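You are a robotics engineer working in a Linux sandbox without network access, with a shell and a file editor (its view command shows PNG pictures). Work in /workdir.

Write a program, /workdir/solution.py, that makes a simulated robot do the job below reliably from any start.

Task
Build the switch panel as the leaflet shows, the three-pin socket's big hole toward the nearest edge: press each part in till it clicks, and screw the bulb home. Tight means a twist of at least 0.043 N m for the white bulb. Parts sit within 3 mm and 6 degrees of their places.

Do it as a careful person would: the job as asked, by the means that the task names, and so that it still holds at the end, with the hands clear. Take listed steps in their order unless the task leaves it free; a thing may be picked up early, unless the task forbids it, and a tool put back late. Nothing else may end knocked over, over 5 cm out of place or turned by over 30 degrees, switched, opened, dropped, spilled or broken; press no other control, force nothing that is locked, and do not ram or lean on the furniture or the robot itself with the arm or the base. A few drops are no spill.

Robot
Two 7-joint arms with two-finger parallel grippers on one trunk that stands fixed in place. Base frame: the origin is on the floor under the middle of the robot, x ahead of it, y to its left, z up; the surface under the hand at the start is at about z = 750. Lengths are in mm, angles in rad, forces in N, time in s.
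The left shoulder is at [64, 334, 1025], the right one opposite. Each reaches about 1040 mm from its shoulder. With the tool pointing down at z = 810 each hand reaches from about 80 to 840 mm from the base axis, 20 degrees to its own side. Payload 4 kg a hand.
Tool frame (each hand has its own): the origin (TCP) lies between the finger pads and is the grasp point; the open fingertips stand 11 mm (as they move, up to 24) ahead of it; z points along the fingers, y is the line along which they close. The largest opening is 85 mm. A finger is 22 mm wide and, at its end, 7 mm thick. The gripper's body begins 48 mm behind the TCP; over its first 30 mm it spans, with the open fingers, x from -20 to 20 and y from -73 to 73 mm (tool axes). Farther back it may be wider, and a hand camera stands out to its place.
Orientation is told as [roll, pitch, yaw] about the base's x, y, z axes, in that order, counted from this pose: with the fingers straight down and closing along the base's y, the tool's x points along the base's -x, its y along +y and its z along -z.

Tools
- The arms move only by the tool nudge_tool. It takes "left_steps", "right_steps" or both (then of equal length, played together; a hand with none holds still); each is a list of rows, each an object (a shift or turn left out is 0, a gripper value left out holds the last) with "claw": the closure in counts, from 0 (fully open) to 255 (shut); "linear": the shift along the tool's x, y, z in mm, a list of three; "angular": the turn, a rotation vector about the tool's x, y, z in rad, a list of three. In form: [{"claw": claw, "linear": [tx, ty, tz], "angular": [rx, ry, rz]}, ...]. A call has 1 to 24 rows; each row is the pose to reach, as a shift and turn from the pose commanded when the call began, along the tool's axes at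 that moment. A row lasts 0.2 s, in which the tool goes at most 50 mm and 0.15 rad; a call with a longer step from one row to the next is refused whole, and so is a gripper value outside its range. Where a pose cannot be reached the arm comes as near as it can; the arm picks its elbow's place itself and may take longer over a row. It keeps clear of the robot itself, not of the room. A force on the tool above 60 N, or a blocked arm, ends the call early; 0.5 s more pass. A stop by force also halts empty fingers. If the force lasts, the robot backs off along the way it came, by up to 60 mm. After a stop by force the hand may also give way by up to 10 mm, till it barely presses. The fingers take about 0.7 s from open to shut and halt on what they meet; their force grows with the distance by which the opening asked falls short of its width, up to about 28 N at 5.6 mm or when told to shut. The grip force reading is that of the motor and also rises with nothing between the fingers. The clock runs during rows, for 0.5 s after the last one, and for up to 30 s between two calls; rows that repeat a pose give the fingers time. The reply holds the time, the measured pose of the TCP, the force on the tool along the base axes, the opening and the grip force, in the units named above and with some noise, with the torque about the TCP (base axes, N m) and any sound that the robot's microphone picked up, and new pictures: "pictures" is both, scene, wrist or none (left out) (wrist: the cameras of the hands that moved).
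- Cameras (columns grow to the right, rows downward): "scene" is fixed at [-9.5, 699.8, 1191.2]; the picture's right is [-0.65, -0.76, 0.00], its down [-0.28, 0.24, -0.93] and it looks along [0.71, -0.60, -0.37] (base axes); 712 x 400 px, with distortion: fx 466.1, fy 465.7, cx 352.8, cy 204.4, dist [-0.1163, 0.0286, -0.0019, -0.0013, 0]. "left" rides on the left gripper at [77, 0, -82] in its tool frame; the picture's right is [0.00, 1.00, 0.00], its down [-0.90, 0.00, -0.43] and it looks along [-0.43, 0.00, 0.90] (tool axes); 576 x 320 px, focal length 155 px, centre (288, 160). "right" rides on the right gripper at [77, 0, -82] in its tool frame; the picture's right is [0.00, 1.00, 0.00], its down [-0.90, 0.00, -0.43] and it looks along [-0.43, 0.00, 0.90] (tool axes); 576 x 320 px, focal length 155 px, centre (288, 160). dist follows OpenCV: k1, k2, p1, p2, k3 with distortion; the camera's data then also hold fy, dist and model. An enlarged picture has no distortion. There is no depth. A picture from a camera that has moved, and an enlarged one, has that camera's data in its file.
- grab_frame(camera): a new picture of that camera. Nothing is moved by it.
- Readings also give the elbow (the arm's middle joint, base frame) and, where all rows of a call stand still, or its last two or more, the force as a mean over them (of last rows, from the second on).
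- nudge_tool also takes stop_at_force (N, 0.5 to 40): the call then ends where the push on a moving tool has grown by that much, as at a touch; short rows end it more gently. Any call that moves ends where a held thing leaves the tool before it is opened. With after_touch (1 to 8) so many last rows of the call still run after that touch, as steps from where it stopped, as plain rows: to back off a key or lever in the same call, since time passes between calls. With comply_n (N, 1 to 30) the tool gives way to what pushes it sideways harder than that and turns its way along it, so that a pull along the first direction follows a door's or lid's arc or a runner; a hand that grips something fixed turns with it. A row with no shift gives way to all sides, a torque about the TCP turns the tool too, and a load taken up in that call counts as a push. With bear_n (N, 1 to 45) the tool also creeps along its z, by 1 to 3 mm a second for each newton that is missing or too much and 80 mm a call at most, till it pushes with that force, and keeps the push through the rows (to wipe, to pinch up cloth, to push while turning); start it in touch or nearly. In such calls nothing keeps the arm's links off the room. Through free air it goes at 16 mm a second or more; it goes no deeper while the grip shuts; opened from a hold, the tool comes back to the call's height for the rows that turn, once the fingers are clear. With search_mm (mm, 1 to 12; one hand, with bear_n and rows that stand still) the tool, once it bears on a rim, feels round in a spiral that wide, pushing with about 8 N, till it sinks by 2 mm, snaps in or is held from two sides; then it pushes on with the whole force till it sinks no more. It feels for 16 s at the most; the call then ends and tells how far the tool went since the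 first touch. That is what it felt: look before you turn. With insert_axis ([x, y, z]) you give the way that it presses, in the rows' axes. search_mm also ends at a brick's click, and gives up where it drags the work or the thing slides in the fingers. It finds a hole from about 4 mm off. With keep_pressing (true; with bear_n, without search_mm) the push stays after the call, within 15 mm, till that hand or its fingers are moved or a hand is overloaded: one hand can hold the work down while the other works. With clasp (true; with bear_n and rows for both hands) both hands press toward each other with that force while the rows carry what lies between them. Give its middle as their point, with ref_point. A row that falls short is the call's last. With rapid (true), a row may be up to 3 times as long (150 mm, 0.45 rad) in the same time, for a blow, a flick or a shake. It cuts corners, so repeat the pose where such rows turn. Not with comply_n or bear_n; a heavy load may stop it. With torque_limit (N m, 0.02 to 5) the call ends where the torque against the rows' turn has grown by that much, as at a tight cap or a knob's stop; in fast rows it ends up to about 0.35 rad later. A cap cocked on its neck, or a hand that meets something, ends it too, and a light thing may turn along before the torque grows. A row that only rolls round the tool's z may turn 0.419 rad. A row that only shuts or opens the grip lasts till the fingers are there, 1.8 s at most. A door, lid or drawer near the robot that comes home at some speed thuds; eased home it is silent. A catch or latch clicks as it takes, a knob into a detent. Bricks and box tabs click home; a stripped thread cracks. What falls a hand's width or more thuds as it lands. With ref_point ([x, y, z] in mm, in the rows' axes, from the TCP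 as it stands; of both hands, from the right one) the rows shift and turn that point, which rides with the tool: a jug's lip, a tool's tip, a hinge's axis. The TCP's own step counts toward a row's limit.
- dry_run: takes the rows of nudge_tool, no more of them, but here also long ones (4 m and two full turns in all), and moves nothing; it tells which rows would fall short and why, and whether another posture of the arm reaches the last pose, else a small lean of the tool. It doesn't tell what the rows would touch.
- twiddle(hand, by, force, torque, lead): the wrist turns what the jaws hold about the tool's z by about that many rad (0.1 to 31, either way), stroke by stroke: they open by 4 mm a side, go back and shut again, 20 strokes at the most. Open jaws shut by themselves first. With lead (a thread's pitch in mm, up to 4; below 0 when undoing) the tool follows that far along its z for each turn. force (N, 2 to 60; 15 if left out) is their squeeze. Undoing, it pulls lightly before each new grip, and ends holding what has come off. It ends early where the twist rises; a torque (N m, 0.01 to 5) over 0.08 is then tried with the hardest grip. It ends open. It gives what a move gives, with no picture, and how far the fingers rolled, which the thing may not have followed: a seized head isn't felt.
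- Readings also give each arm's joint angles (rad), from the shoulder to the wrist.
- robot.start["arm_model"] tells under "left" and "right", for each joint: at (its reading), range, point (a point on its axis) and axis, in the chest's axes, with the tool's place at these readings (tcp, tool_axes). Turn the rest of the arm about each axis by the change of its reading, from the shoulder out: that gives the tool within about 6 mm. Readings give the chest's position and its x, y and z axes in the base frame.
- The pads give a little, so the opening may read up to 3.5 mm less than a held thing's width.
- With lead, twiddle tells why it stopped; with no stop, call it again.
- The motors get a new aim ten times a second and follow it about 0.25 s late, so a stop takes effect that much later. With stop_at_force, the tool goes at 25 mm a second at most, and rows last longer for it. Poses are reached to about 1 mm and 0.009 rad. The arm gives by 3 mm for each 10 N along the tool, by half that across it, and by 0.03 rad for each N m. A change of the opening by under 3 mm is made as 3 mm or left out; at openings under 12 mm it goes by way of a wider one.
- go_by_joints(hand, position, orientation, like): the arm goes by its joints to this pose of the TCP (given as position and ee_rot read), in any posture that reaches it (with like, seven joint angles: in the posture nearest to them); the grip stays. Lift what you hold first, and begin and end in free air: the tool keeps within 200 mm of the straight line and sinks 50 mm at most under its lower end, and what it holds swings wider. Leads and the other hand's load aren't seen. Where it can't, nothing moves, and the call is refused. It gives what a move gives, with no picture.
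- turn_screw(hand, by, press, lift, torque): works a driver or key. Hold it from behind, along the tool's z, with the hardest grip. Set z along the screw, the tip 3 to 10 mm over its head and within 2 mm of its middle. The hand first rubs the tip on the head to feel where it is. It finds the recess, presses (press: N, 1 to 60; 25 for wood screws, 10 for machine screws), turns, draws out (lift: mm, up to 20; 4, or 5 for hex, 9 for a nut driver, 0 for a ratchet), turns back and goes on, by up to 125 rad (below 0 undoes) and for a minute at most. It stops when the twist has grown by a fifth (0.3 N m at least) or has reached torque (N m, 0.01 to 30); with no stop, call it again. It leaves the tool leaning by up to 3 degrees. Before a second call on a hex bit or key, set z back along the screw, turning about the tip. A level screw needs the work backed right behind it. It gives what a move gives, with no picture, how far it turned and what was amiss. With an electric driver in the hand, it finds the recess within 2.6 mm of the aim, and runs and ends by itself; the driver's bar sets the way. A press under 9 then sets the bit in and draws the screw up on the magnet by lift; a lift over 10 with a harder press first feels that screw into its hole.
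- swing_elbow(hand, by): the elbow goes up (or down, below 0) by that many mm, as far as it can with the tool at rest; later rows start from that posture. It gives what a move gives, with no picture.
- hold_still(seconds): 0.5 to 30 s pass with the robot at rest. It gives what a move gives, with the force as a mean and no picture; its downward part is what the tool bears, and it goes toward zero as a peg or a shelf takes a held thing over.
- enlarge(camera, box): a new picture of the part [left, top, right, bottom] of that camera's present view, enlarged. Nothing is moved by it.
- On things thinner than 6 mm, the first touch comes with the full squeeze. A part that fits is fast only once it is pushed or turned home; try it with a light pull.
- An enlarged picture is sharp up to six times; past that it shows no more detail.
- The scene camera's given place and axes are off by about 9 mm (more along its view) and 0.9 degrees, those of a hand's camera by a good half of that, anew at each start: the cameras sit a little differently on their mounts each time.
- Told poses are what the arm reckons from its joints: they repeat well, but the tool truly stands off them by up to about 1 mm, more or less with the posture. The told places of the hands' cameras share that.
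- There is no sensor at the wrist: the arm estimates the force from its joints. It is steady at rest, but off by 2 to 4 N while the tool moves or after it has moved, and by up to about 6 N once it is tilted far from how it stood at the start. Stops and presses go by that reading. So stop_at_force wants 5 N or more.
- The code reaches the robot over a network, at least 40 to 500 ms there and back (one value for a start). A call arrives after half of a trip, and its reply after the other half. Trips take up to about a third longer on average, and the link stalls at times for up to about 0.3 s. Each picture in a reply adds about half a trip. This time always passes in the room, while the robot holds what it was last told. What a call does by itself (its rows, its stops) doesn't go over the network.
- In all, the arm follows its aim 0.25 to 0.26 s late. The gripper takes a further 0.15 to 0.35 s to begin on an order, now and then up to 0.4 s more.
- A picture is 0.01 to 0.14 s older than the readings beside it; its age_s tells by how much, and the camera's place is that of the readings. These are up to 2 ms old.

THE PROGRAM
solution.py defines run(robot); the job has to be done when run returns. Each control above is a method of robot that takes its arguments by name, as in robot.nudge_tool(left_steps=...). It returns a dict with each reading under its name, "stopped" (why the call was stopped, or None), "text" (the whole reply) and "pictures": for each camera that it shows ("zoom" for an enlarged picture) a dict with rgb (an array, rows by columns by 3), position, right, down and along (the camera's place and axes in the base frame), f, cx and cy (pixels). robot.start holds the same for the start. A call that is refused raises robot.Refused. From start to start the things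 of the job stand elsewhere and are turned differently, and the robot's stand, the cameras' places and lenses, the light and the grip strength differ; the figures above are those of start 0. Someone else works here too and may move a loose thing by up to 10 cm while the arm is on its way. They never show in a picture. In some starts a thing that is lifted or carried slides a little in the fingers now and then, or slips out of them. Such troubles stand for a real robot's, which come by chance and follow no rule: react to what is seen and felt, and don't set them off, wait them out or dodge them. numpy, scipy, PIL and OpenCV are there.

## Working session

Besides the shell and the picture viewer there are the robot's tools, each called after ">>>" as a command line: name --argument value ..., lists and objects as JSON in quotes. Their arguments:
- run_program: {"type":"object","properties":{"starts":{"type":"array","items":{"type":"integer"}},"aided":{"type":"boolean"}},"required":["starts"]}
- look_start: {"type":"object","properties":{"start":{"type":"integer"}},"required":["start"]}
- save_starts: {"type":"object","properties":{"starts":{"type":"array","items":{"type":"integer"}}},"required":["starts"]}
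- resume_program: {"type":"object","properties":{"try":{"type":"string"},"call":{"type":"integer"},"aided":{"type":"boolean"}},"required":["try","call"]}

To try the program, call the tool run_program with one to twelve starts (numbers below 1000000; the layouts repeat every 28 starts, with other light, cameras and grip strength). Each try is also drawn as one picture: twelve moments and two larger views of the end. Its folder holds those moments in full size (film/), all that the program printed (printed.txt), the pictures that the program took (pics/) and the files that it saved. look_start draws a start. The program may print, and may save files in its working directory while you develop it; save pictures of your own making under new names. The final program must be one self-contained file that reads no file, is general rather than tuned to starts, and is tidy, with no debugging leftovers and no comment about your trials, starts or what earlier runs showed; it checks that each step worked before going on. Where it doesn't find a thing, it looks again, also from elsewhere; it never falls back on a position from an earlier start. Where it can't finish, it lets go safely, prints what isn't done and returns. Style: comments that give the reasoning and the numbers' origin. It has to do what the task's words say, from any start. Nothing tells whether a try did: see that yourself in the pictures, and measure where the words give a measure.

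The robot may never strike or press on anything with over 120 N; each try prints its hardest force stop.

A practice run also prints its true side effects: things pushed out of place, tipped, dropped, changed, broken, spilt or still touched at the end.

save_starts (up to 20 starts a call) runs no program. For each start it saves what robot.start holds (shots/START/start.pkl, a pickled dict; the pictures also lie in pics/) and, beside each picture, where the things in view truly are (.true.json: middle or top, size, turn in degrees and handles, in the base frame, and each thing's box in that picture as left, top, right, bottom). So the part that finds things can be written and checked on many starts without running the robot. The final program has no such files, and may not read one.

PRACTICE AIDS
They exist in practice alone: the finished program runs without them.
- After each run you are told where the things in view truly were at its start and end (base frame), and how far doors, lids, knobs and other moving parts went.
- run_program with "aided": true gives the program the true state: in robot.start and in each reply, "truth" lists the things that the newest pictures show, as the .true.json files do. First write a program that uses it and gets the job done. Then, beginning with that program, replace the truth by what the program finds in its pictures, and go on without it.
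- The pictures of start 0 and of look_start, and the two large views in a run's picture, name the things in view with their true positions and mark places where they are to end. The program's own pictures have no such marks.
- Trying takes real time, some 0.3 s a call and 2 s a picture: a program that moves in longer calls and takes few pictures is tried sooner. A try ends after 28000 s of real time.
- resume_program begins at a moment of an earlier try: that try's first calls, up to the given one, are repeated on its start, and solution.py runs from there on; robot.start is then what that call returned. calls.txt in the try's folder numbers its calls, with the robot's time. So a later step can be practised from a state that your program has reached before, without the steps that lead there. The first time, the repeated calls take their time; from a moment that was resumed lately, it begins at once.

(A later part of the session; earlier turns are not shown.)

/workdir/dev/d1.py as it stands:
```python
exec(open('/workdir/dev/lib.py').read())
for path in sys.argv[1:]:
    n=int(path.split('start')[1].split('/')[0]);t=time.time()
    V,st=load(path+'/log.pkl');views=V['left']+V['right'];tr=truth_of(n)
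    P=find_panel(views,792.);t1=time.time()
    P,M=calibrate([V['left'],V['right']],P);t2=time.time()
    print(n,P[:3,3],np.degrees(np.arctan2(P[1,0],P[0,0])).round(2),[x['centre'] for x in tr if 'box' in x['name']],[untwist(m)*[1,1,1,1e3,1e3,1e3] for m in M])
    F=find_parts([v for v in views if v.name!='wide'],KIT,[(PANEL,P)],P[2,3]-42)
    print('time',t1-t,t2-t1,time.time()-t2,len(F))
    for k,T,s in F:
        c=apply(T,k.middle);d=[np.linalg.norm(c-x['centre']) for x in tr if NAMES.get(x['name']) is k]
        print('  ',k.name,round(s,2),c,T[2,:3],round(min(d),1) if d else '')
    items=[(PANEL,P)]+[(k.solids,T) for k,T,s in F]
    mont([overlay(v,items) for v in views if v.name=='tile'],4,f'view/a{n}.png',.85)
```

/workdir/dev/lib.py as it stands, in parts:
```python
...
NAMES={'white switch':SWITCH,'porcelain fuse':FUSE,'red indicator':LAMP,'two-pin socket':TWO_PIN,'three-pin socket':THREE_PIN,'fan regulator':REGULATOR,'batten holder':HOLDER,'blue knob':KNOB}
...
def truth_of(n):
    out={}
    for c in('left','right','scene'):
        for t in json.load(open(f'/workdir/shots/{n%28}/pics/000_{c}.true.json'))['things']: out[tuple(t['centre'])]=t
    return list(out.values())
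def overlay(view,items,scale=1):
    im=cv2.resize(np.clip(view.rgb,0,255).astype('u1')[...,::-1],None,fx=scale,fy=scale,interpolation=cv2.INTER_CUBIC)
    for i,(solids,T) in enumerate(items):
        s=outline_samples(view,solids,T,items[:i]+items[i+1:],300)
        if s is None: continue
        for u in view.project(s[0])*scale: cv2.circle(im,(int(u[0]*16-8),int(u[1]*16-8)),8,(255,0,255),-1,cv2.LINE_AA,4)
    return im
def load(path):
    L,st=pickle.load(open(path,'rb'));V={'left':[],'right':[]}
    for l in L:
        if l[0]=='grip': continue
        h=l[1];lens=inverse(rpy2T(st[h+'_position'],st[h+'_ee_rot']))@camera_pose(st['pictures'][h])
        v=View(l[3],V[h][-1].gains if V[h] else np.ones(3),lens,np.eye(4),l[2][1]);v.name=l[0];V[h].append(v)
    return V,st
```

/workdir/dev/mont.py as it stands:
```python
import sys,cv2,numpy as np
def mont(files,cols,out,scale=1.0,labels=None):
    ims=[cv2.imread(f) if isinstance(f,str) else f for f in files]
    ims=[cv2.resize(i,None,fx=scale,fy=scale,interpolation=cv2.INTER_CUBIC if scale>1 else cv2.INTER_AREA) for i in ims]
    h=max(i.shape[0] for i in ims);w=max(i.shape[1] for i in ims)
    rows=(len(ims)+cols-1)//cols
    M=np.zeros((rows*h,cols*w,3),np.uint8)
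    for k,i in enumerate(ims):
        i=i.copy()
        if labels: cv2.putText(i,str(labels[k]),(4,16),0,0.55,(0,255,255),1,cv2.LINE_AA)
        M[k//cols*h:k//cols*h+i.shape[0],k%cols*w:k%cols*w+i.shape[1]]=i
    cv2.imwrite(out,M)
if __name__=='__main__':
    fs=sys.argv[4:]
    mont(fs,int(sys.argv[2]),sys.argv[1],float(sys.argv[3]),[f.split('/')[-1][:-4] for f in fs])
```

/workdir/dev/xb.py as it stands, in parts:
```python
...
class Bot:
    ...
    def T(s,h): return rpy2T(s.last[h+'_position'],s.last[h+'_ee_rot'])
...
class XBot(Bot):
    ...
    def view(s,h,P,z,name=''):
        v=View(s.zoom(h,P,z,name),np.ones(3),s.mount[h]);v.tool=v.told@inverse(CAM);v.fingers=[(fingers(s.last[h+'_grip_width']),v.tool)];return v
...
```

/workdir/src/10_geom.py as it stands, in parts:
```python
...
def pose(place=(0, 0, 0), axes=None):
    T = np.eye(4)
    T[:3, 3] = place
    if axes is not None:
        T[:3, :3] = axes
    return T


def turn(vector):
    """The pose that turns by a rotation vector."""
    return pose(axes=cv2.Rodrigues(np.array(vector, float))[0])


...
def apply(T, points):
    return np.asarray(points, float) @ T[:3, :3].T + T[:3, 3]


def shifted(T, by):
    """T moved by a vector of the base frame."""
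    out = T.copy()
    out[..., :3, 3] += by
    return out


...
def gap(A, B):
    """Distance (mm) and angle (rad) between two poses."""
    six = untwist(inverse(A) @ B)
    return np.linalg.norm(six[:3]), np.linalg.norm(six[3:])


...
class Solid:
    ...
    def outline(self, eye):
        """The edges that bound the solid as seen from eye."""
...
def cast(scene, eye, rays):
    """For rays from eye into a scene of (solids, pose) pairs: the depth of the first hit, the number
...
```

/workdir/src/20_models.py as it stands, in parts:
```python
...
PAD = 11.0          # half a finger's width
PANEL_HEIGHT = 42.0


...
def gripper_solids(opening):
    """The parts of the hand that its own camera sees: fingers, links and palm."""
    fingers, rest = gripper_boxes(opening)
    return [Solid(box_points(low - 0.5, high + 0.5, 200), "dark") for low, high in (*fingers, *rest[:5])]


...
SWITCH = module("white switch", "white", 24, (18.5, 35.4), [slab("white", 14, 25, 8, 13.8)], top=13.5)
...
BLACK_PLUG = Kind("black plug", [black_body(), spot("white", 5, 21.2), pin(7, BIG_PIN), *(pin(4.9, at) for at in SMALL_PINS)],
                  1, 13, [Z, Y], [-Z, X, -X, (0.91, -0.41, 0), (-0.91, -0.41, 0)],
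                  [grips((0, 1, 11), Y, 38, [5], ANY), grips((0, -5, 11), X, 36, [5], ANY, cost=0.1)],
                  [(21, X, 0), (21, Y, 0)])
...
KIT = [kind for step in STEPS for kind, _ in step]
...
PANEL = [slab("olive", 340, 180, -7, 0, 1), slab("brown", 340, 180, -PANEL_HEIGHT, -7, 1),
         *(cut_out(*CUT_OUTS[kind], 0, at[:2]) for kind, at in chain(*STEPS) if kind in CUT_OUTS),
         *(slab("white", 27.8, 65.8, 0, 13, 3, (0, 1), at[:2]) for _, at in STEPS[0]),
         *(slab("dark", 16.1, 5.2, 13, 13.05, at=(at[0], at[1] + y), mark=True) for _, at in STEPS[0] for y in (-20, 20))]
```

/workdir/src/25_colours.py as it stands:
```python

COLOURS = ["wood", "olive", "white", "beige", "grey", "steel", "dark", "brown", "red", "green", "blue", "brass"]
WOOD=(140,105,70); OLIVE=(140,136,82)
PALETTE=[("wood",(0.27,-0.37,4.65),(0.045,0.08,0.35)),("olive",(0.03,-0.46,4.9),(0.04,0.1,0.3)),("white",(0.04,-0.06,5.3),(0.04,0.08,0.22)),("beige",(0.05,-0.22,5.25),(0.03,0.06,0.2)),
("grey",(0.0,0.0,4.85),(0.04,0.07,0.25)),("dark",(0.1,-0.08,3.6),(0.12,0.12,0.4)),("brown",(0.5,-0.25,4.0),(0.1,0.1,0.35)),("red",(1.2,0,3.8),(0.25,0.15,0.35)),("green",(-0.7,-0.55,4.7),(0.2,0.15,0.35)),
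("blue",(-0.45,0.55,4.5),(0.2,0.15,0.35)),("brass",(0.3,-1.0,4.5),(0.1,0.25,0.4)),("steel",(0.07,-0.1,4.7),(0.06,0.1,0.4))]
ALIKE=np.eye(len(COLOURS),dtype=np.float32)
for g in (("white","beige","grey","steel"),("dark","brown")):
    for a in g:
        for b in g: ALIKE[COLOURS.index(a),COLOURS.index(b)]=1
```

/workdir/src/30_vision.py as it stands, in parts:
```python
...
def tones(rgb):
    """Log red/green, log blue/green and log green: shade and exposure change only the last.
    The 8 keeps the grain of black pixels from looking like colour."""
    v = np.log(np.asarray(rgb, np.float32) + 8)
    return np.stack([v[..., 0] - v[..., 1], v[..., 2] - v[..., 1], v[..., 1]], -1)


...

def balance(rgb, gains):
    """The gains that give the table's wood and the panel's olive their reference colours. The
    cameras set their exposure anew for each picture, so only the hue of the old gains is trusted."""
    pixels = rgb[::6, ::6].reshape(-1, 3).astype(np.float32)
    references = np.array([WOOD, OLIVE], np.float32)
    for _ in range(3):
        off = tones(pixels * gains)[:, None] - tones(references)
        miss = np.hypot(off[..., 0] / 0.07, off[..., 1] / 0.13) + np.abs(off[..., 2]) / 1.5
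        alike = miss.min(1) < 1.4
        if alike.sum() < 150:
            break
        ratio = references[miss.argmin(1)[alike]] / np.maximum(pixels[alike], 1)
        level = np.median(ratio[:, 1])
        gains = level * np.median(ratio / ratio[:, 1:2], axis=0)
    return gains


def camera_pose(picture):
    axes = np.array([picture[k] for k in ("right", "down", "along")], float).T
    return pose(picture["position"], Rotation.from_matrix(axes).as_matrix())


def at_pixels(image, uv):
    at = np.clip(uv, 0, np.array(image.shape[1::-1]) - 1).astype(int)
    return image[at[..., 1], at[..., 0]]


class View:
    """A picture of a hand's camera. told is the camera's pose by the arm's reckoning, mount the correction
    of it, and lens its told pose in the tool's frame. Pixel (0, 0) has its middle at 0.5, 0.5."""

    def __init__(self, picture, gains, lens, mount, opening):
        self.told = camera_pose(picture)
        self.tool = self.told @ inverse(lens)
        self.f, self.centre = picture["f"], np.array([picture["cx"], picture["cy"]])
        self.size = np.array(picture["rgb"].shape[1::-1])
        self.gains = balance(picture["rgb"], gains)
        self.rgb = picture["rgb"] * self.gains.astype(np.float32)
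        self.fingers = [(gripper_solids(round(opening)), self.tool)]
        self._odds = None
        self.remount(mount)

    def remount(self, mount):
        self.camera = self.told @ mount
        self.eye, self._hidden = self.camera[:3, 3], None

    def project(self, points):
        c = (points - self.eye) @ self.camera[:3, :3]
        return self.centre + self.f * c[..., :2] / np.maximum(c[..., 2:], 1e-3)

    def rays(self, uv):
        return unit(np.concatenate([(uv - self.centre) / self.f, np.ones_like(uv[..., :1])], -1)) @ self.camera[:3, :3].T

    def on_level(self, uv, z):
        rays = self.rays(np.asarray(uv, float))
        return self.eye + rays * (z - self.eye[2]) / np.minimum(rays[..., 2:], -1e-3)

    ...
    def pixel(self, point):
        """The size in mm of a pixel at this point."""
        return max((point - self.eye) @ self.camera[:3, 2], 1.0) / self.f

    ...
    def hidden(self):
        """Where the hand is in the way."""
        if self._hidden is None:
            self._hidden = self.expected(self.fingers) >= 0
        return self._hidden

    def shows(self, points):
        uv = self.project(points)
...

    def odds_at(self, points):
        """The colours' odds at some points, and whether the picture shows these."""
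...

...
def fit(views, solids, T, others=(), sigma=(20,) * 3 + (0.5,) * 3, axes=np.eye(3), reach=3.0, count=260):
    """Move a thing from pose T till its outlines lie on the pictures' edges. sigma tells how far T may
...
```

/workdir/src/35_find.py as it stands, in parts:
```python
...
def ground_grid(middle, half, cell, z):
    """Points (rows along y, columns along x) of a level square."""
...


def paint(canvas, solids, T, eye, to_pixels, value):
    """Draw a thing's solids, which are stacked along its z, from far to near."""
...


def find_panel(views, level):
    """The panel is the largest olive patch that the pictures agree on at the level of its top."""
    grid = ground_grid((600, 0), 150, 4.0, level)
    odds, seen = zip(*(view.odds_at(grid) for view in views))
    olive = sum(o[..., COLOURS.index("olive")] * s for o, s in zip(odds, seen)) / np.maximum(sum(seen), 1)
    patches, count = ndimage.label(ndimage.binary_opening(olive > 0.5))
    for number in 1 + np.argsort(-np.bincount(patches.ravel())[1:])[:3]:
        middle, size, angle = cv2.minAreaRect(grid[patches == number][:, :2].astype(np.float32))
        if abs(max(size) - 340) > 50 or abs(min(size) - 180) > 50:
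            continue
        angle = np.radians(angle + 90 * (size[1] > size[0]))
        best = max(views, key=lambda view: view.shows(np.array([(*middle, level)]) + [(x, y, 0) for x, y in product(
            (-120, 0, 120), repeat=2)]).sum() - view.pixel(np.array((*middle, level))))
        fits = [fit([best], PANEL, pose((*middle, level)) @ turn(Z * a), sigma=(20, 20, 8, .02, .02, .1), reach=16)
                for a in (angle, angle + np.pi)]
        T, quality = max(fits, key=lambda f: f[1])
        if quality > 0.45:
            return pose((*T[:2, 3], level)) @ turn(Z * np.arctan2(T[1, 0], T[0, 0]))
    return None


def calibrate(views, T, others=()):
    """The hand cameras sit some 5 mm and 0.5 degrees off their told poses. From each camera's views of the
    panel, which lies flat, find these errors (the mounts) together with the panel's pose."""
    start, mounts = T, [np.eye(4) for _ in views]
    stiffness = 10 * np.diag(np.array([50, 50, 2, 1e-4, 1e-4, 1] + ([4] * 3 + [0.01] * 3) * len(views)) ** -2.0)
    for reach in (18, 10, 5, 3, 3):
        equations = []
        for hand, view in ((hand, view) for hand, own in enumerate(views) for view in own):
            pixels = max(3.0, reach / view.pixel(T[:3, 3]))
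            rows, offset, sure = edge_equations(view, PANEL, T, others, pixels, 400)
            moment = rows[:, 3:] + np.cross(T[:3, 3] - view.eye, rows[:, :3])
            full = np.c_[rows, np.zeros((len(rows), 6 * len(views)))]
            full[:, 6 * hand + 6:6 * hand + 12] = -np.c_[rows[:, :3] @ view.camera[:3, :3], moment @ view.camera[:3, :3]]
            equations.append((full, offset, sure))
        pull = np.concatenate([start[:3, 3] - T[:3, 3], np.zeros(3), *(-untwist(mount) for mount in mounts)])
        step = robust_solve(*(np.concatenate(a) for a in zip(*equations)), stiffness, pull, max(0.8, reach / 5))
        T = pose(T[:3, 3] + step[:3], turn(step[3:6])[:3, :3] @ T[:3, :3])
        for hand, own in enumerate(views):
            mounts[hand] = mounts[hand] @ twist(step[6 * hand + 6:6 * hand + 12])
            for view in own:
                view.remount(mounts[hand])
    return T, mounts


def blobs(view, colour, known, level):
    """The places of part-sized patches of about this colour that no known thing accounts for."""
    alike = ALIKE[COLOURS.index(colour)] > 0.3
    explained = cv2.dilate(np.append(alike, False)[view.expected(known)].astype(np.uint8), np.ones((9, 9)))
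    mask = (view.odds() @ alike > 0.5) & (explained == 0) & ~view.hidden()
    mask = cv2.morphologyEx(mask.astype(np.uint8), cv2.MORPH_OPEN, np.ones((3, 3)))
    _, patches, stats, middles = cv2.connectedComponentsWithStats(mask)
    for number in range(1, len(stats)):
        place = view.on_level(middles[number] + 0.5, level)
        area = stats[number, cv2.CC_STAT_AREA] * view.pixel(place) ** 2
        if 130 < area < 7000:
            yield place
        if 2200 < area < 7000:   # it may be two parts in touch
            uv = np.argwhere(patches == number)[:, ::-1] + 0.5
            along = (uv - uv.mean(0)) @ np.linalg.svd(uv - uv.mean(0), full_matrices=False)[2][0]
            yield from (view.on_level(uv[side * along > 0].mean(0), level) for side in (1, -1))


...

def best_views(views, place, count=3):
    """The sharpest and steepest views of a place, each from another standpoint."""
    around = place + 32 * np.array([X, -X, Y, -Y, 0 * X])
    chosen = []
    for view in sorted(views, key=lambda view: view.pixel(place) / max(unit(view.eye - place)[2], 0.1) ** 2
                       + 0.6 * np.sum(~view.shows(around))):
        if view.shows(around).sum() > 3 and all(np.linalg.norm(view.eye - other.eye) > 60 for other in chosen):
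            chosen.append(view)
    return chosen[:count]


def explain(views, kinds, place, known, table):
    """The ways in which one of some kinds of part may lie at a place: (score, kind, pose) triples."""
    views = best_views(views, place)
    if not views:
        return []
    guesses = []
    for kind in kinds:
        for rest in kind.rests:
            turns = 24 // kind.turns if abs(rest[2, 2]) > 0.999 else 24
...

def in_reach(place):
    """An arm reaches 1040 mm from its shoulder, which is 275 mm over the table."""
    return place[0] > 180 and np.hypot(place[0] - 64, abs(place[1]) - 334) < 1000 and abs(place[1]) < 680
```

```bash
cd /workdir && python3 -m cProfile -s tottime dev/d1.py runs/011_start19 | head -60 | cut -c1-150; python3 - <<'EOF'
exec(open('/workdir/dev/lib.py').read())
for n in (0,7,19,27):
    V,st=load(f'runs/011_start{n}/log.pkl')
    for h in V: print(n,h,np.array([v.gains/v.gains[1] for v in V[h]])[:,[0,2]].T.round(2).tolist(),np.round([v.gains[1] for v in V[h]],2))
EOF
```

```text
19 [483.24 -15.79 793.25] 74.33 [[484.0, -16.0, 777.0]] [array([ 2.52,  0.52, -1.41,  0.33,  6.34, -4.03]), array([ 0.44, -5.48,  5.72,  9.42, -0.15, 
time 4.28006649017334 0.7391183376312256 92.32401537895203 15
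   fuse 0.81 [783.37 150.47 762.65] [ 1.  0. -0.] 1.0
   green plug 0.79 [ 534.84 -473.71  760.12] [ 1.  0. -0.] 
   fuse 0.78 [682.4   36.01 763.1 ] [ 1.  0. -0.] 1.3
   fuse 0.75 [536.31 223.96 762.71] [ 1. -0. -0.] 1.4
   fan regulator 0.7 [ 689.28 -152.56  768.36] [-0.  0.  1.] 1.6
   white switch 0.69 [716.78 -43.9  762.75] [0.98 0.   0.19] 0.8
   blue knob 0.69 [ 520.57 -271.71  759.86] [ 0. -0.  1.] 1.9
   white switch 0.67 [516.54 324.89 762.48] [0.98 0.   0.19] 0.7
   bulb 0.67 [ 617.84 -422.25  771.03] [0.98 0.   0.21] 
   white switch 0.66 [681.09 127.39 762.14] [ 0.98 -0.    0.19] 1.0
   three-pin socket 0.65 [ 635.15 -337.06  763.48] [-0. -0.  1.] 1.7
   two-pin socket 0.61 [ 408.28 -378.44  763.34] [-0. -0.  1.] 1.6
   red indicator 0.53 [ 819.92 -349.43  762.84] [0.98 0.   0.19] 1.5
   black plug 0.4 [ 413.88 -306.36  768.64] [0. 0. 1.] 
   batten holder 0.36 [ 925.92 -409.56  773.09] [-0.  0.  1.] 3.3
         18413246 function calls (18397014 primitive calls) in 98.913 seconds

   Ordered by: internal time

   ncalls  tottime  percall  cumtime  percall filename:lineno(function)
    50754   47.728    0.001   47.728    0.001 {matchTemplate}
     9174    3.989    0.000   72.518    0.008 35_find.py:85(match)
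     5439    3.506    0.001    5.364    0.001 30_vision.py:12(colour_odds)
   417942    3.273    0.000    3.273    0.000 {method 'astype' of 'numpy.ndarray' objects}
   202677    3.195    0.000    5.096    0.000 10_geom.py:94(depth)
   265002    2.785    0.000    2.785    0.000 35_find.py:95(to_pixels)
    48798    2.636    0.000    2.636    0.000 30_vision.py:71(project)
   485777    2.415    0.000    2.415    0.000 {method 'reduce' of 'numpy.ufunc' objects}
    23672    2.034    0.000    2.839    0.000 30_vision.py:47(at_pixels)
   368627    1.606    0.000    1.699    0.000 10_geom.py:48(apply)
   145122    1.212    0.000    1.212    0.000 {built-in method numpy._core._multiarray_umath.c_einsum}
     5812    1.183    0.000    9.899    0.002 30_vision.py:122(outline_samples)
   296777    1.182    0.000    1.182    0.000 _methods.py:98(_clip)
    50902    1.162    0.000   10.351    0.000 35_find.py:14(paint)
      408    1.006    0.002    1.194    0.003 35_find.py:67(blobs)
   267634    0.914    0.000    0.914    0.000 {convexHull}
    74443    0.880    0.000    1.927    0.000 10_geom.py:40(inverse)
     5411    0.838    0.000    5.982    0.001 30_vision.py:164(find_edges)
    50854    0.663    0.000    0.663    0.000 {dilate}
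   267634    0.605    0.000    0.605    0.000 {fillConvexPoly}
    49132    0.568    0.000    1.569    0.000 30_vision.py:82(inside)
    16233    0.499    0.000    0.499    0.000 {remap}
     5602    0.494    0.000    6.367    0.001 10_geom.py:154(cast)
    23788    0.416    0.000    0.511    0.000 _stride_tricks_impl.py:340(_broadcast_to)
      131    0.391    0.003   91.080    0.695 35_find.py:121(explain)
    50981    0.373    0.000    0.373    0.000 {Rodrigues}
    29136    0.366    0.000    0.388    0.000 10_geom.py:108(outline)
    14791    0.361    0.000    0.381    0.000 shape_base.py:380(stack)
      624    0.326    0.001   17.304    0.028 30_vision.py:213(fit)
   604275    0.316    0.000    2.063    0.000 fromnumeric.py:51(_wrapfunc)
   296777    0.309    0.000    1.817    0.000 fromnumeric.py:2241(clip)
    50754    0.281    0.000    0.281    0.000 {minMaxLoc}
    74443    0.271    0.000    0.331    0.000 numeric.py:98(zeros_like)
    13852    0.264    0.000    0.332    0.000 _index_tricks_impl.py:344(__getitem__)
     5556    0.264    0.000   16.675    0.003 30_vision.py:190(edge_equations)
   219915    0.247    0.000    0.417    0.000 numeric.py:324(full)
   202677    0.245    0.000    0.806    0.000 numeric.py:680(flatnonzero)
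85158/85139    0.242    0.000    0.627    0.000 {built-in method builtins.sorted}
0 left [[1.0, 1.0, 0.99, 0.99, 0.99, 0.99, 0.99, 0.99, 0.99, 0.99, 0.99, 1.08, 1.11, 1.18], [1.0, 1.0, 1.01, 1.01, 1.01, 1.01, 1.01, 1.01, 1.01, 1.01, 1.01, 0.92, 0.88, 0.88]] [1.   1.   1.59 1.59 1.59 1.59 1.59 1.59 1.59 1.59 1.59 0.89 0.95 0.88]
0 right [[1.0399999618530273, 1.0399999618530273, 1.0399999618530273, 1.0399999618530273, 1.0399999618530273, 1.0399999618530273, 1.0299999713897705, 1.0199999809265137, 1.0199999809265137, 1.0299999713897705, 1.0299999713897705, 1.0299999713897705, 1.0299999713897705, 1.0199999809265137], [0.9700000286102295, 0.9599999785423279, 0.9700000286102295, 0.9700000286102295, 0.9700000286102295, 0.9800000190734863, 0.9800000190734863, 0.9800000190734863, 0.9900000095367432, 0.9800000190734863, 0.9700000286102295, 0.9800000190734863, 0.9599999785423279, 0.9800000190734863]] [1.03 1.03 1.07 1.04 1.08 1.01 1.06 1.12 1.15 1.04 1.06 1.07 0.99 1.17]
7 left [[1.0299999713897705, 1.0399999618530273, 1.0299999713897705, 1.0299999713897705, 1.0299999713897705, 1.0299999713897705, 1.0399999618530273, 1.0399999618530273, 1.0299999713897705, 1.0399999618530273, 1.0399999618530273, 1.0199999809265137, 1.0399999618530273, 1.0399999618530273], [0.9599999785423279, 0.949999988079071, 0.9599999785423279, 0.949999988079071, 0.949999988079071, 0.9599999785423279, 0.9399999976158142, 0.949999988079071, 0.9599999785423279, 0.949999988079071, 0.9399999976158142, 0.9599999785423279, 0.9399999976158142, 0.949999988079071]] [1.03 1.02 1.05 1.08 1.08 1.08 1.07 1.09 1.25 1.01 1.07 1.18 1.05 1.11]
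7 right [[1.0499999523162842, 1.059999942779541, 1.0499999523162842, 1.0499999523162842, 1.0499999523162842, 1.0499999523162842, 1.0499999523162842, 1.0499999523162842, 1.0499999523162842, 1.0499999523162842, 1.0499999523162842, 1.0399999618530273, 1.0399999618530273, 1.0399999618530273], [0.9399999976158142, 0.9200000166893005, 0.9399999976158142, 0.9300000071525574, 0.9399999976158142, 0.9399999976158142, 0.9399999976158142, 0.9399999976158142, 0.9399999976158142, 0.9399999976158142, 0.9300000071525574, 0.949999988079071, 0.9399999976158142, 0.9399999976158142]] [0.95 0.88 1.02 0.98 0.96 1.07 1.03 1.   0.89 0.88 0.93 0.99 1.03 0.96]
19 left [[1.0499999523162842, 1.059999942779541, 1.0499999523162842, 1.0499999523162842, 1.0499999523162842, 1.0399999618530273, 1.059999942779541, 1.0499999523162842, 1.0499999523162842, 1.059999942779541, 1.059999942779541, 1.0399999618530273, 1.0499999523162842, 1.059999942779541], [0.9900000095367432, 0.9800000190734863, 0.9800000190734863, 0.9800000190734863, 0.9800000190734863, 0.9900000095367432, 0.9700000286102295, 0.9800000190734863, 0.9900000095367432, 0.9800000190734863, 0.9700000286102295, 0.9800000190734863, 0.9800000190734863, 0.9599999785423279]] [0.96 0.94 0.95 0.97 1.05 1.07 0.99 1.03 1.05 0.91 0.98 1.03 1.08 0.88]
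19 right [[1.090000033378601, 1.100000023841858, 1.090000033378601, 1.090000033378601, 1.090000033378601, 1.090000033378601, 1.090000033378601, 1.0800000429153442, 1.0800000429153442, 1.0800000429153442, 1.090000033378601, 1.059999942779541, 1.0800000429153442, 1.0800000429153442], [0.9200000166893005, 0.9100000262260437, 0.9300000071525574, 0.9200000166893005, 0.9200000166893005, 0.9300000071525574, 0.9200000166893005, 0.9300000071525574, 0.9399999976158142, 0.9300000071525574, 0.9200000166893005, 0.9399999976158142, 0.9200000166893005, 0.9200000166893005]] [0.98 0.86 0.98 0.95 0.98 1.06 0.87 0.98 1.08 0.9  0.93 1.09 0.93 0.88]
27 left [[1.0499999523162842, 1.0499999523162842, 1.0399999618530273, 1.0399999618530273, 1.0399999618530273, 1.0299999713897705, 1.0499999523162842, 1.0399999618530273, 1.0399999618530273, 1.0499999523162842, 1.0499999523162842, 1.0399999618530273, 1.0399999618530273, 1.0399999618530273], [0.9700000286102295, 0.9599999785423279, 0.9700000286102295, 0.9700000286102295, 0.9599999785423279, 0.9800000190734863, 0.9599999785423279, 0.9599999785423279, 0.9700000286102295, 0.9700000286102295, 0.949999988079071, 0.9700000286102295, 0.9599999785423279, 0.9599999785423279]] [0.85 0.82 0.95 1.02 0.89 1.14 0.97 0.95 0.99 0.93 0.94 0.99 1.09 1.04]
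27 right [[1.0499999523162842, 1.0499999523162842, 1.0499999523162842, 1.0499999523162842, 1.059999942779541, 1.0499999523162842, 1.0499999523162842, 1.0499999523162842, 1.0399999618530273, 1.0399999618530273, 1.0499999523162842, 1.0299999713897705, 1.0399999618530273, 1.0399999618530273], [0.949999988079071, 0.9399999976158142, 0.9599999785423279, 0.949999988079071, 0.949999988079071, 0.949999988079071, 0.949999988079071, 0.9599999785423279, 0.9599999785423279, 0.9599999785423279, 0.949999988079071, 0.9700000286102295, 0.9399999976158142, 0.9599999785423279]] [1.   1.13 1.09 1.12 1.02 1.09 1.01 1.09 1.17 1.01 1.06 1.18 0.98 1.03]
```

View /workdir/view/a0.png

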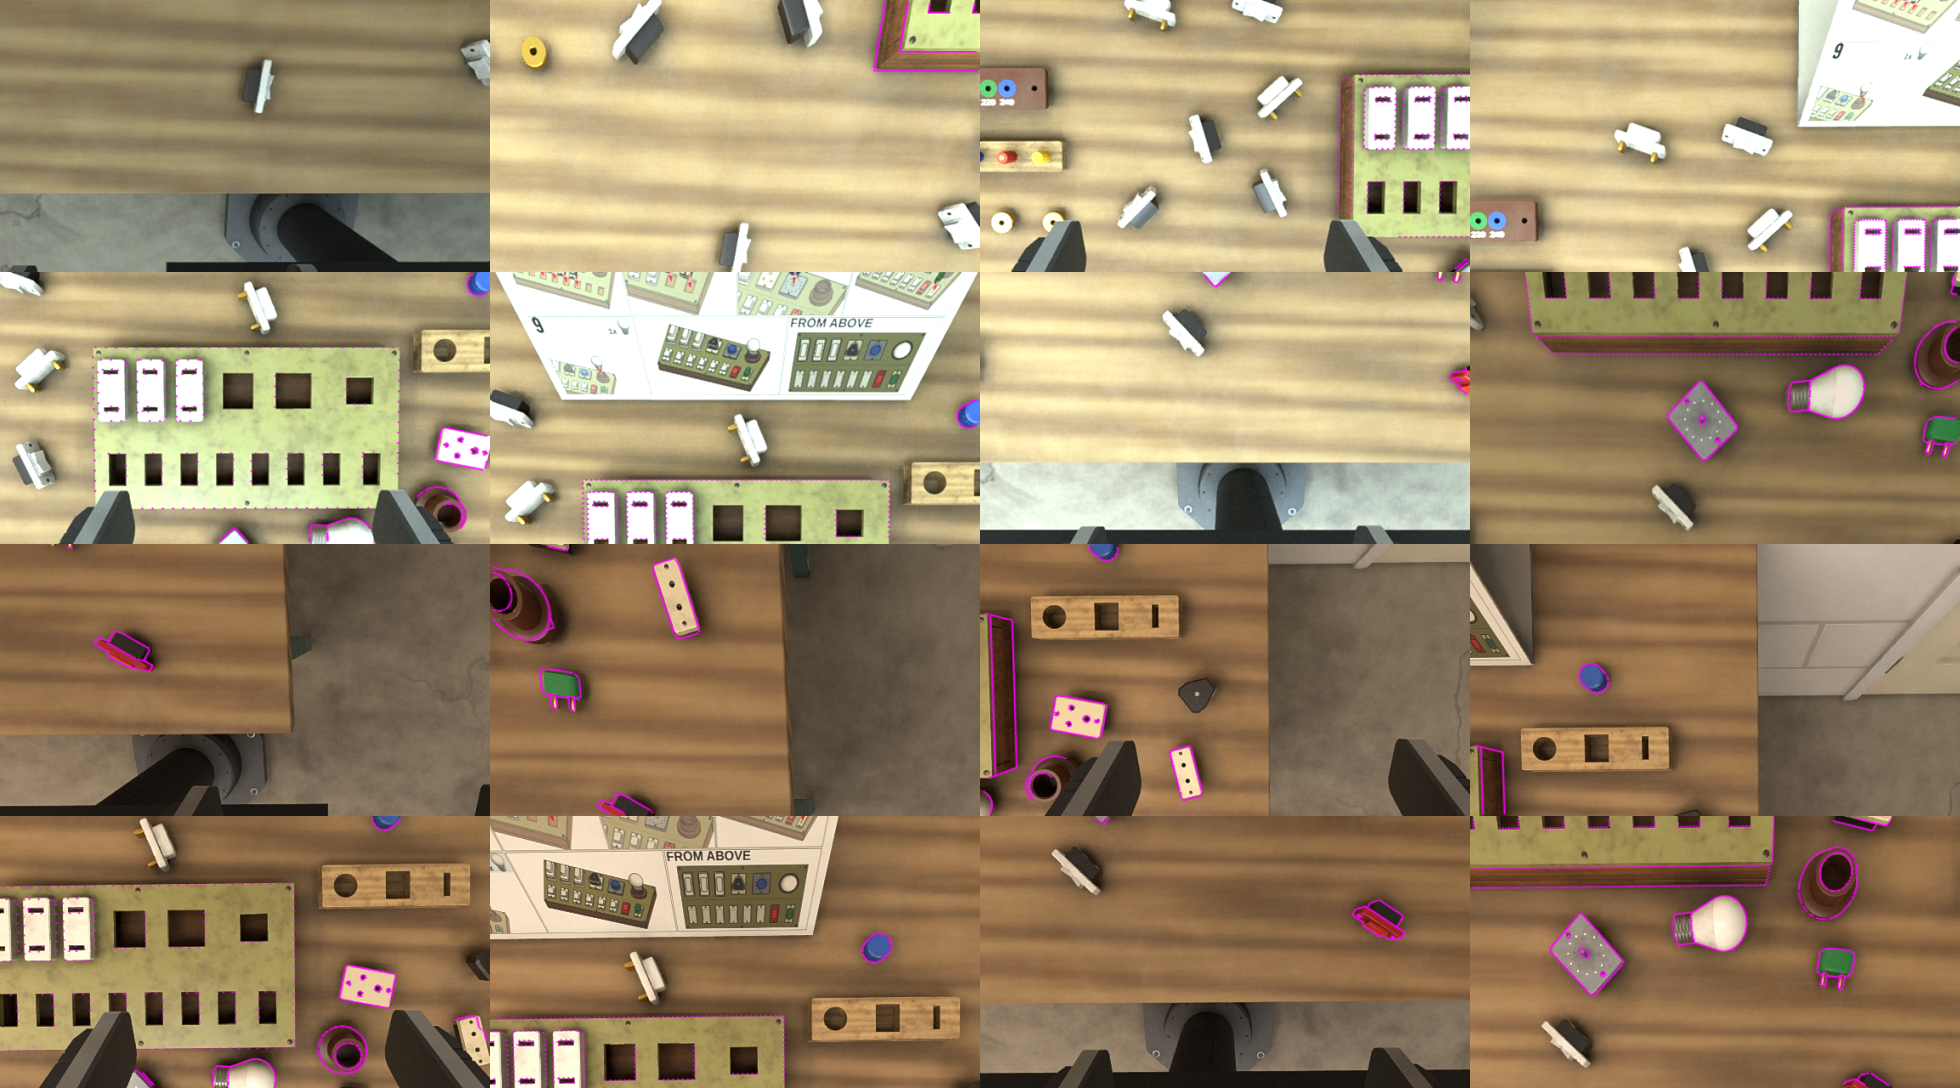

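```bash
cd /workdir && python3 - <<'EOF'
p='/workdir/src/30_vision.py';s=open(p).read()
old=s[s.index("def balance("):s.index("def camera_pose")]
new='''def exposure(rgb):
    """The factor that gives the wood and the olive in a picture their usual brightness: the cameras set
    their exposure anew for each picture."""
    off = tones(rgb[::5, ::5].reshape(-1, 1, 3)) - tones([WOOD, OLIVE])
    alike = np.hypot(off[..., 0] / 0.07, off[..., 1] / 0.13) < 1
    return np.exp(-np.median(off[..., 2][alike])) if alike.sum() > 200 else 1.0


'''
s=s.replace(old,new)
s=s.replace('''    of it, and lens its told pose in the tool's frame. Pixel (0, 0) has its middle at 0.5, 0.5."""

    def __init__(self, picture, gains, lens, mount, opening):''','''    of it, and lens its told pose in the tool's frame. gains take out the camera's colour cast; if they are
    not known yet, the middle of the table gives them. Pixel (0, 0) has its middle at 0.5, 0.5."""

    def __init__(self, picture, gains, lens, mount, opening):''')
s=s.replace('''        self.gains = balance(picture["rgb"], gains)
        self.rgb = picture["rgb"] * self.gains.astype(np.float32)
        self.fingers = [(gripper_solids(round(opening)), self.tool)]
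        self._odds = None
        self.remount(mount)
''','''        self.fingers = [(gripper_solids(round(opening)), self.tool)]
        self._odds = None
        self.remount(mount)
        if gains is None:
            table = ground_grid((600, 0), 90, 5.0, TABLE)[:, 45:-45]
            wood = at_pixels(picture["rgb"], self.project(table[self.shows(table)])) + 1.0
            gains = WOOD / np.median(wood / wood[:, 1:2], axis=0) / WOOD[1]
        self.gains = gains
        self.rgb = picture["rgb"] * np.float32(gains * exposure(picture["rgb"] * gains))
''')
open(p,'w').write(s)
p='/workdir/src/20_models.py';s=open(p).read()
s=s.replace("PANEL_HEIGHT = 42.0\n","TABLE = 750.0       # the level of the top, as the task tells it\nPANEL_HEIGHT = 42.0\n")
open(p,'w').write(s)
p='/workdir/src/35_find.py';s=open(p).read()
s=s.replace("def find_panel(views, level):","def find_panel(views):").replace('''    grid = ground_grid((600, 0), 150, 4.0, level)''','''    level = TABLE + PANEL_HEIGHT
    grid = ground_grid((600, 0), 150, 4.0, level)''')
s=s.replace("[50, 50, 2, 1e-4, 1e-4, 1]","[50, 50, 0.01, 1e-4, 1e-4, 1]")
s=s.replace("""    panel, which lies flat, find""","""    panel, which lies flat on the table, find""")
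old=s[s.index("def blobs("):s.index("def best_views")]
new='''def blobs(view, colour, expected):
    """The places of part-sized patches of about this colour that the known things don't account for."""
    alike = ALIKE[COLOURS.index(colour)] > 0.3
    explained = cv2.dilate(np.append(alike, False)[expected].astype(np.uint8), np.ones((9, 9)))
    mask = (view.odds()[..., alike].sum(-1) > 0.5) & (explained == 0) & ~view.hidden()
    mask = cv2.morphologyEx(mask.astype(np.uint8), cv2.MORPH_OPEN, np.ones((3, 3)))
    _, patches, stats, middles = cv2.connectedComponentsWithStats(mask)
    for number in range(1, len(stats)):
        place = view.on_level(middles[number] + 0.5, TABLE + 14)
        area = stats[number, cv2.CC_STAT_AREA] * view.pixel(place) ** 2
        if 130 < area < 7000:
            yield place
        if 2200 < area < 7000:   # it may be two parts in touch
            uv = np.argwhere(patches == number)[:, ::-1] + 0.5
            along = (uv - uv.mean(0)) @ np.linalg.svd(uv - uv.mean(0), full_matrices=False)[2][0]
            yield from (view.on_level(uv[side * along > 0].mean(0), TABLE + 14) for side in (1, -1))


def match(view, kind, poses, slack, cell):
    """Slide a part from each pose along the table, by up to slack mm, to where its colours are like the
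    picture's. The score is the share of it that is alike, less what spills over its outline."""
    half, free, rim = int(46 / cell), int(slack / cell), 2 * round(4.5 / cell) + 1
    size = 2 * half + 1
    middle = apply(poses[0], kind.middle)
    odds, seen = view.odds_at(ground_grid(middle, half + free, cell, middle[2]))
    colours = list(dict.fromkeys(COLOURS.index(solid.colour) for solid in kind.solids))
    alike = np.where(seen[..., None], odds @ ALIKE[colours].T, np.float32(0.3))
    windows = np.lib.stride_tricks.sliding_window_view(alike, (size, size), (0, 1)).reshape((2 * free + 1) ** 2, -1)

    def to_pixels(points):
        flat = view.eye + (points - view.eye) * ((middle[2] - view.eye[2]) / (points[:, 2:] - view.eye[2]))
        return (flat - middle)[:, :2] / cell + half

    canvas = np.zeros((len(poses), size, size), np.uint8)
    for sheet, T in zip(canvas, poses):
        paint(sheet, kind.solids, T, view.eye, to_pixels, lambda s: 1 + colours.index(COLOURS.index(s.colour)))
    templates = (canvas[:, None] == 1 + np.arange(len(colours))[:, None, None]).astype(np.float32)
    templates[:, 0] -= (np.array([cv2.dilate(sheet, np.ones((rim, rim))) for sheet in canvas]) > 0) & (canvas == 0)
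    scores = templates.reshape(len(poses), -1) @ windows.T / np.count_nonzero(canvas, axis=(1, 2))[:, None]
    down, across = np.divmod(scores.argmax(1), 2 * free + 1)
    return [(score, shifted(T, ((x - free) * cell, (y - free) * cell, 0)))
            for score, T, x, y in zip(scores.max(1), poses, across, down)]


'''
s=s.replace(old,new)
old=s[s.index("def explain("):s.index("def in_reach")]
new='''def explain(views, kinds, place, known):
    """The ways in which one of some kinds of part may lie at a place: (score, kind, pose) triples."""
    views = best_views(views, place)
    if not views:
        return []
    # A real part has the table or the panel round it, which rules out the pictures on the leaflet.
    odds, seen = views[0].odds_at(ground_grid(place, 8, 7.0, place[2]))
    if odds[seen][:, [COLOURS.index("wood"), COLOURS.index("olive")]].sum(1).mean() < 0.25:
        return []
    guesses = []
    for kind in kinds:
        for rest in kind.rests:
            turns = 24 // kind.turns if abs(rest[2, 2]) > 0.999 else 24
            poses = [pose((*place[:2], TABLE)) @ turn(Z * k * np.pi / 12) @ rest for k in range(turns)]
            found = sorted(match(views[0], kind, poses, 18, 2.2), key=lambda f: -f[0])
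            # The runner-up is worth a fit only if it is turned quite another way.
            others = [f for f in found if gap(f[1], found[0][1])[1] > 0.6]
            guesses += [(score, kind, T) for score, T in found[:1] + others[:1]]
    guesses.sort(key=lambda g: -g[0])

    def likeness(kind, T):
        return np.mean([match(view, kind, [T], 2, 1.4)[0][0] for view in views])

    out = []
    for score, kind, T in guesses[:6]:
        if score < max(0.35, 0.8 * guesses[0][0]):
            break
        # It may lie on something. Then it is nearer along the first view's ray, as the other views tell.
        rise = 0
        if len(views) > 1 and likeness(kind, T) < 0.85 * score:
            ray = views[0].eye - apply(T, kind.middle)
            rise = max(range(0, 70, 7), key=lambda h: likeness(kind, shifted(T, ray * h / ray[2])) + 0.04 * (h == 0))
            T = shifted(T, ray * rise / ray[2])
        sigma = (6, 6, 6, .15, .15, .3) if rise else (6, 6, 1, .02, .02, .3)
        T, quality = fit(views, kind.solids, T, known, sigma, reach=5, count=120)
        out.append((quality * max(likeness(kind, T), 0), kind, T))
    return out


def find_parts(views, wanted, known):
    """The best (kind, pose, score) triples, at most one for each entry of wanted, among the things not known."""
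    families = {}
    for kind in dict.fromkeys(wanted):
        families.setdefault(tuple(ALIKE[COLOURS.index(kind.colour)] > 0.3), []).append(kind)
    guesses, expected = [], [view.expected(known) for view in views]
    for kinds in families.values():
        places = [place for view, colours in zip(views, expected) for place in blobs(view, kinds[0].colour, colours)]
        tried = []
        for place in filter(in_reach, places):
            if all(np.linalg.norm(place - other) > radius for other, radius in tried):
                found = explain(views, kinds, place, known)
                tried += [(place, 17)] + [(apply(T, kind.middle), 30) for score, kind, T in found if score > 0.55]
                guesses += found
    found, wanted = [], list(wanted)
    for score, kind, T in sorted(guesses, key=lambda g: -g[0]):
        middle = apply(T, kind.middle)
        if score > 0.25 and kind in wanted and all(np.linalg.norm(middle - apply(U, k.middle)) > 26 for k, U, _ in found):
            wanted.remove(kind)
            found.append((kind, T, score))
    return found


'''
s=s.replace(old,new)
open(p,'w').write(s)
p='/workdir/dev/lib.py';s=open(p).read()
s=s.replace("if V[h] else np.ones(3)","if V[h] else None")
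open(p,'w').write(s)
p='/workdir/src/25_colours.py';s=open(p).read()
s=s.replace("WOOD=(140,105,70); OLIVE=(140,136,82)","WOOD=(136,106,72); OLIVE=(136,137,84)").replace('("wood",(0.27,-0.37,4.65)','("wood",(0.235,-0.35,4.65)').replace('("olive",(0.03,-0.46,4.9)','("olive",(0.0,-0.44,4.9)')
open(p,'w').write(s)
EOF
cat > dev/d1.py <<'EOF'
exec(open('/workdir/dev/lib.py').read())
import os
for path in sys.argv[1:]:
    n=int(path.split('start')[1].split('/')[0]);t=time.time()
    V,st=load(path+'/log.pkl');views=V['left']+V['right'];tr=truth_of(n)
    P=find_panel(views);t1=time.time()
    if P is None: print(n,'NO PANEL');continue
    P,M=calibrate([V['left'],V['right']],P);t2=time.time()
    F=find_parts([v for v in views if v.name!='wide'],KIT,[(PANEL,P)])
    print(n,P[:3,3]-[x['centre'] for x in tr if 'box' in x['name']][0],V['left'][0].gains,V['right'][0].gains,'time %.1f %.1f %.1f'%(t1-t,t2-t1,time.time()-t2),len(F))
    out=[]
    for k,T,s in F:
        c=apply(T,k.middle);d=[np.linalg.norm(c-x['centre']) for x in tr if NAMES.get(x['name']) is k]
        out.append('%s %.2f'%(k.name[:3] if k not in(SWITCH,BLACK_PLUG) else k.name[6:9] if k is SWITCH else 'blk',s)+(' OFF %.0f'%min(d) if d and min(d)>4 else ' up%.0f'%(apply(T,k.points)[:,2].min()-750) if abs(apply(T,k.points)[:,2].min()-750)>3 else ''))
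    print('    ',' | '.join(out))
    items=[(PANEL,P)]+[(k.solids,T) for k,T,s in F]
    pickle.dump((P,M,[(k.name,T,s) for k,T,s in F]),open(f'dev/found{n}.pkl','wb'))
    mont([overlay(v,items) for v in views if v.name=='tile'],4,f'view/a{n}.png',.85)
EOF
cat > dev/train.py <<'EOF'
exec(open('/workdir/dev/lib.py').read())
K={k.name:k for k in KIT};data={c:[] for c in COLOURS};rng=np.random.default_rng(0)
for path in sys.argv[1:]:
    n=int(path.split('start')[1].split('/')[0]);V,st=load(path+'/log.pkl');tr=truth_of(n)
    P,M,F=pickle.load(open(f'dev/found{n}.pkl','rb'))
    good=[]
    for name,T,s in F:
        k=K[name];c=apply(T,k.middle);d=[np.linalg.norm(c-x['centre']) for x in tr if NAMES.get(x['name']) is k]
        if (d and min(d)<4) or (not d and s>0.3): good.append((k.solids,T))
    for h,m in zip(('left','right'),M):
        for v in V[h]:
            if v.name=='wide': continue
            v.remount(m)
            uv=np.stack(np.meshgrid(np.arange(0,576,2)+.5,np.arange(0,320,2)+.5),-1)
            d,b,c=(a.reshape(uv.shape[:2]) for a in cast([(PANEL,P)]+good,v.eye,v.rays(uv).reshape(-1,3)))
            g=v.on_level(uv,750.);tab=(g[...,0]>330)&(g[...,0]<800)&(abs(g[...,1])<470)&(c<0)
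            t=tones(cv2.GaussianBlur(v.rgb,(0,0),.7))[::2,::2];ok=~cv2.dilate(v.hidden().astype('u1'),np.ones((9,9)))[::2,::2].astype(bool)
            near=ndimage.binary_dilation(c>=0,iterations=6)
            woodish=np.hypot((t[...,0]-.24)/.14,(t[...,1]+.35)/.25)<1
            c[tab&woodish&(near|(rng.random(c.shape)<.1))]=0
            for i,name in enumerate(COLOURS):
                m_=(c==i)&ok
                if name=='wood': m_&=~ndimage.binary_dilation(c>0,iterations=1)
                else: m_=ndimage.binary_erosion(m_,np.ones((2,2)) if name in('brass',) else None)
                if name in('white','dark','brown'): m_&=(b>0)|(rng.random(c.shape)<.1)
                data[name].append(t[m_])
def gmm(x,k):
    x=x[rng.permutation(len(x))[:30000]];q=np.quantile(x[:,2],(np.arange(k)+.5)/k)
    mu=np.tile(np.median(x,0),(k,1));mu[:,2]=q;sd=np.tile(x.std(0),(k,1));w=np.ones(k)/k
    for _ in range(40):
        d2=(((x[:,None]-mu)/sd)**2).sum(2);p=w*(1+d2/7)**-5/sd.prod(1);r=p/p.sum(1,keepdims=True);u=r*10/(7+d2)
        mu=(u.T@x)/u.sum(0)[:,None];sd=np.sqrt(np.einsum('nk,nkj->kj',u,(x[:,None]-mu)**2)/r.sum(0)[:,None]);w=r.mean(0)
    return w,mu,sd
for name in COLOURS:
    x=np.concatenate(data[name]);w,mu,sd=gmm(x,2 if name in('wood','white','dark','brown','grey','red','olive') else 1)
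    for a,b,c in zip(w,mu,sd): print(name,len(x),'%.2f'%a,b,c)
EOF
python3 dev/d1.py runs/011_start{0,7} & python3 dev/d1.py runs/011_start{19,27}; wait; python3 dev/train.py runs/011_start*
```

```text
0 [ 0.33  0.7  15.  ] [1.16 1.   0.91] [1.   1.   0.98] time 3.9 0.9 78.8 15
     fus 0.82 | fus 0.77 | fus 0.75 | blu 0.73 | fan 0.72 | swi 0.65 | red 0.61 | thr 0.61 | swi 0.53 | bul 0.53 | swi 0.52 | swi 0.43 | swi 0.41 OFF 449 | gre 0.39 | bat 0.36
7 [-0.36  0.34 15.  ] [1.01 1.   0.98] [1.02 1.   0.96] time 5.0 1.0 90.5 18
     fan 0.77 | blu 0.77 | fus 0.75 | fus 0.73 | bul 0.71 | swi 0.65 | fus 0.65 | swi 0.61 | thr 0.56 | swi 0.52 OFF 183 | swi 0.51 | gre 0.51 | swi 0.47 | bat 0.41 | swi 0.39 | blk 0.35 | red 0.31 | two 0.27 OFF 164
19 [-0.49  0.22 15.  ] [1.03 1.   1.01] [1.07 1.   0.95] time 4.0 1.0 88.4 15
     fus 0.82 | fus 0.78 | gre 0.78 | fus 0.77 | blu 0.72 | fan 0.70 | swi 0.67 | swi 0.67 | bul 0.66 | swi 0.65 | red 0.53 | thr 0.53 | two 0.44 | bat 0.40 | swi 0.35 OFF 459
27 [-0.15  0.59 15.  ] [1.02 1.   0.99] [1.02 1.   0.98] time 5.1 0.9 81.4 18
     fus 0.74 | gre 0.72 up8 | bul 0.72 | fus 0.70 | blu 0.69 | fan 0.67 | swi 0.66 | fus 0.65 | swi 0.64 | swi 0.62 OFF 533 | swi 0.60 | swi 0.59 | red 0.57 | swi 0.53 | thr 0.42 | bat 0.40 | two 0.27 OFF 373 | blk 0.27
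wood 262543 0.37 [ 0.23 -0.32  4.46] [0.02 0.03 0.2 ]
wood 262543 0.63 [ 0.25 -0.35  4.72] [0.01 0.02 0.12]
olive 331292 0.80 [ 0.09 -0.47  4.94] [0.01 0.02 0.09]
olive 331292 0.20 [ 0.08 -0.35  5.03] [0.01 0.05 0.15]
white 41072 0.19 [ 0.11 -0.16  4.89] [0.02 0.03 0.21]
white 41072 0.81 [ 0.07 -0.12  5.34] [0.01 0.01 0.12]
beige 5714 1.00 [ 0.11 -0.24  5.35] [0.01 0.02 0.06]
grey 9559 0.38 [ 0.06 -0.06  4.91] [0.01 0.01 0.05]
grey 9559 0.62 [ 0.06 -0.07  4.97] [0.01 0.01 0.11]
steel 1479 1.00 [ 0.1  -0.17  4.76] [0.04 0.05 0.25]
dark 19865 0.50 [ 0.31 -0.33  3.51] [0.09 0.1  0.37]
dark 19865 0.50 [ 0.1  -0.11  4.05] [0.02 0.02 0.13]
brown 5408 0.51 [ 0.45 -0.45  3.87] [0.05 0.05 0.21]
brown 5408 0.49 [ 0.37 -0.27  4.14] [0.05 0.05 0.21]
red 2724 0.61 [ 1.12 -0.19  3.89] [0.15 0.09 0.27]
red 2724 0.39 [ 1.12 -0.04  4.05] [0.06 0.02 0.09]
green 1710 1.00 [-0.63 -0.59  4.85] [0.08 0.04 0.09]
blue 3136 1.00 [-0.3   0.48  4.51] [0.06 0.03 0.2 ]
brass 1435 1.00 [ 0.3  -0.74  4.54] [0.07 0.18 0.37]
```

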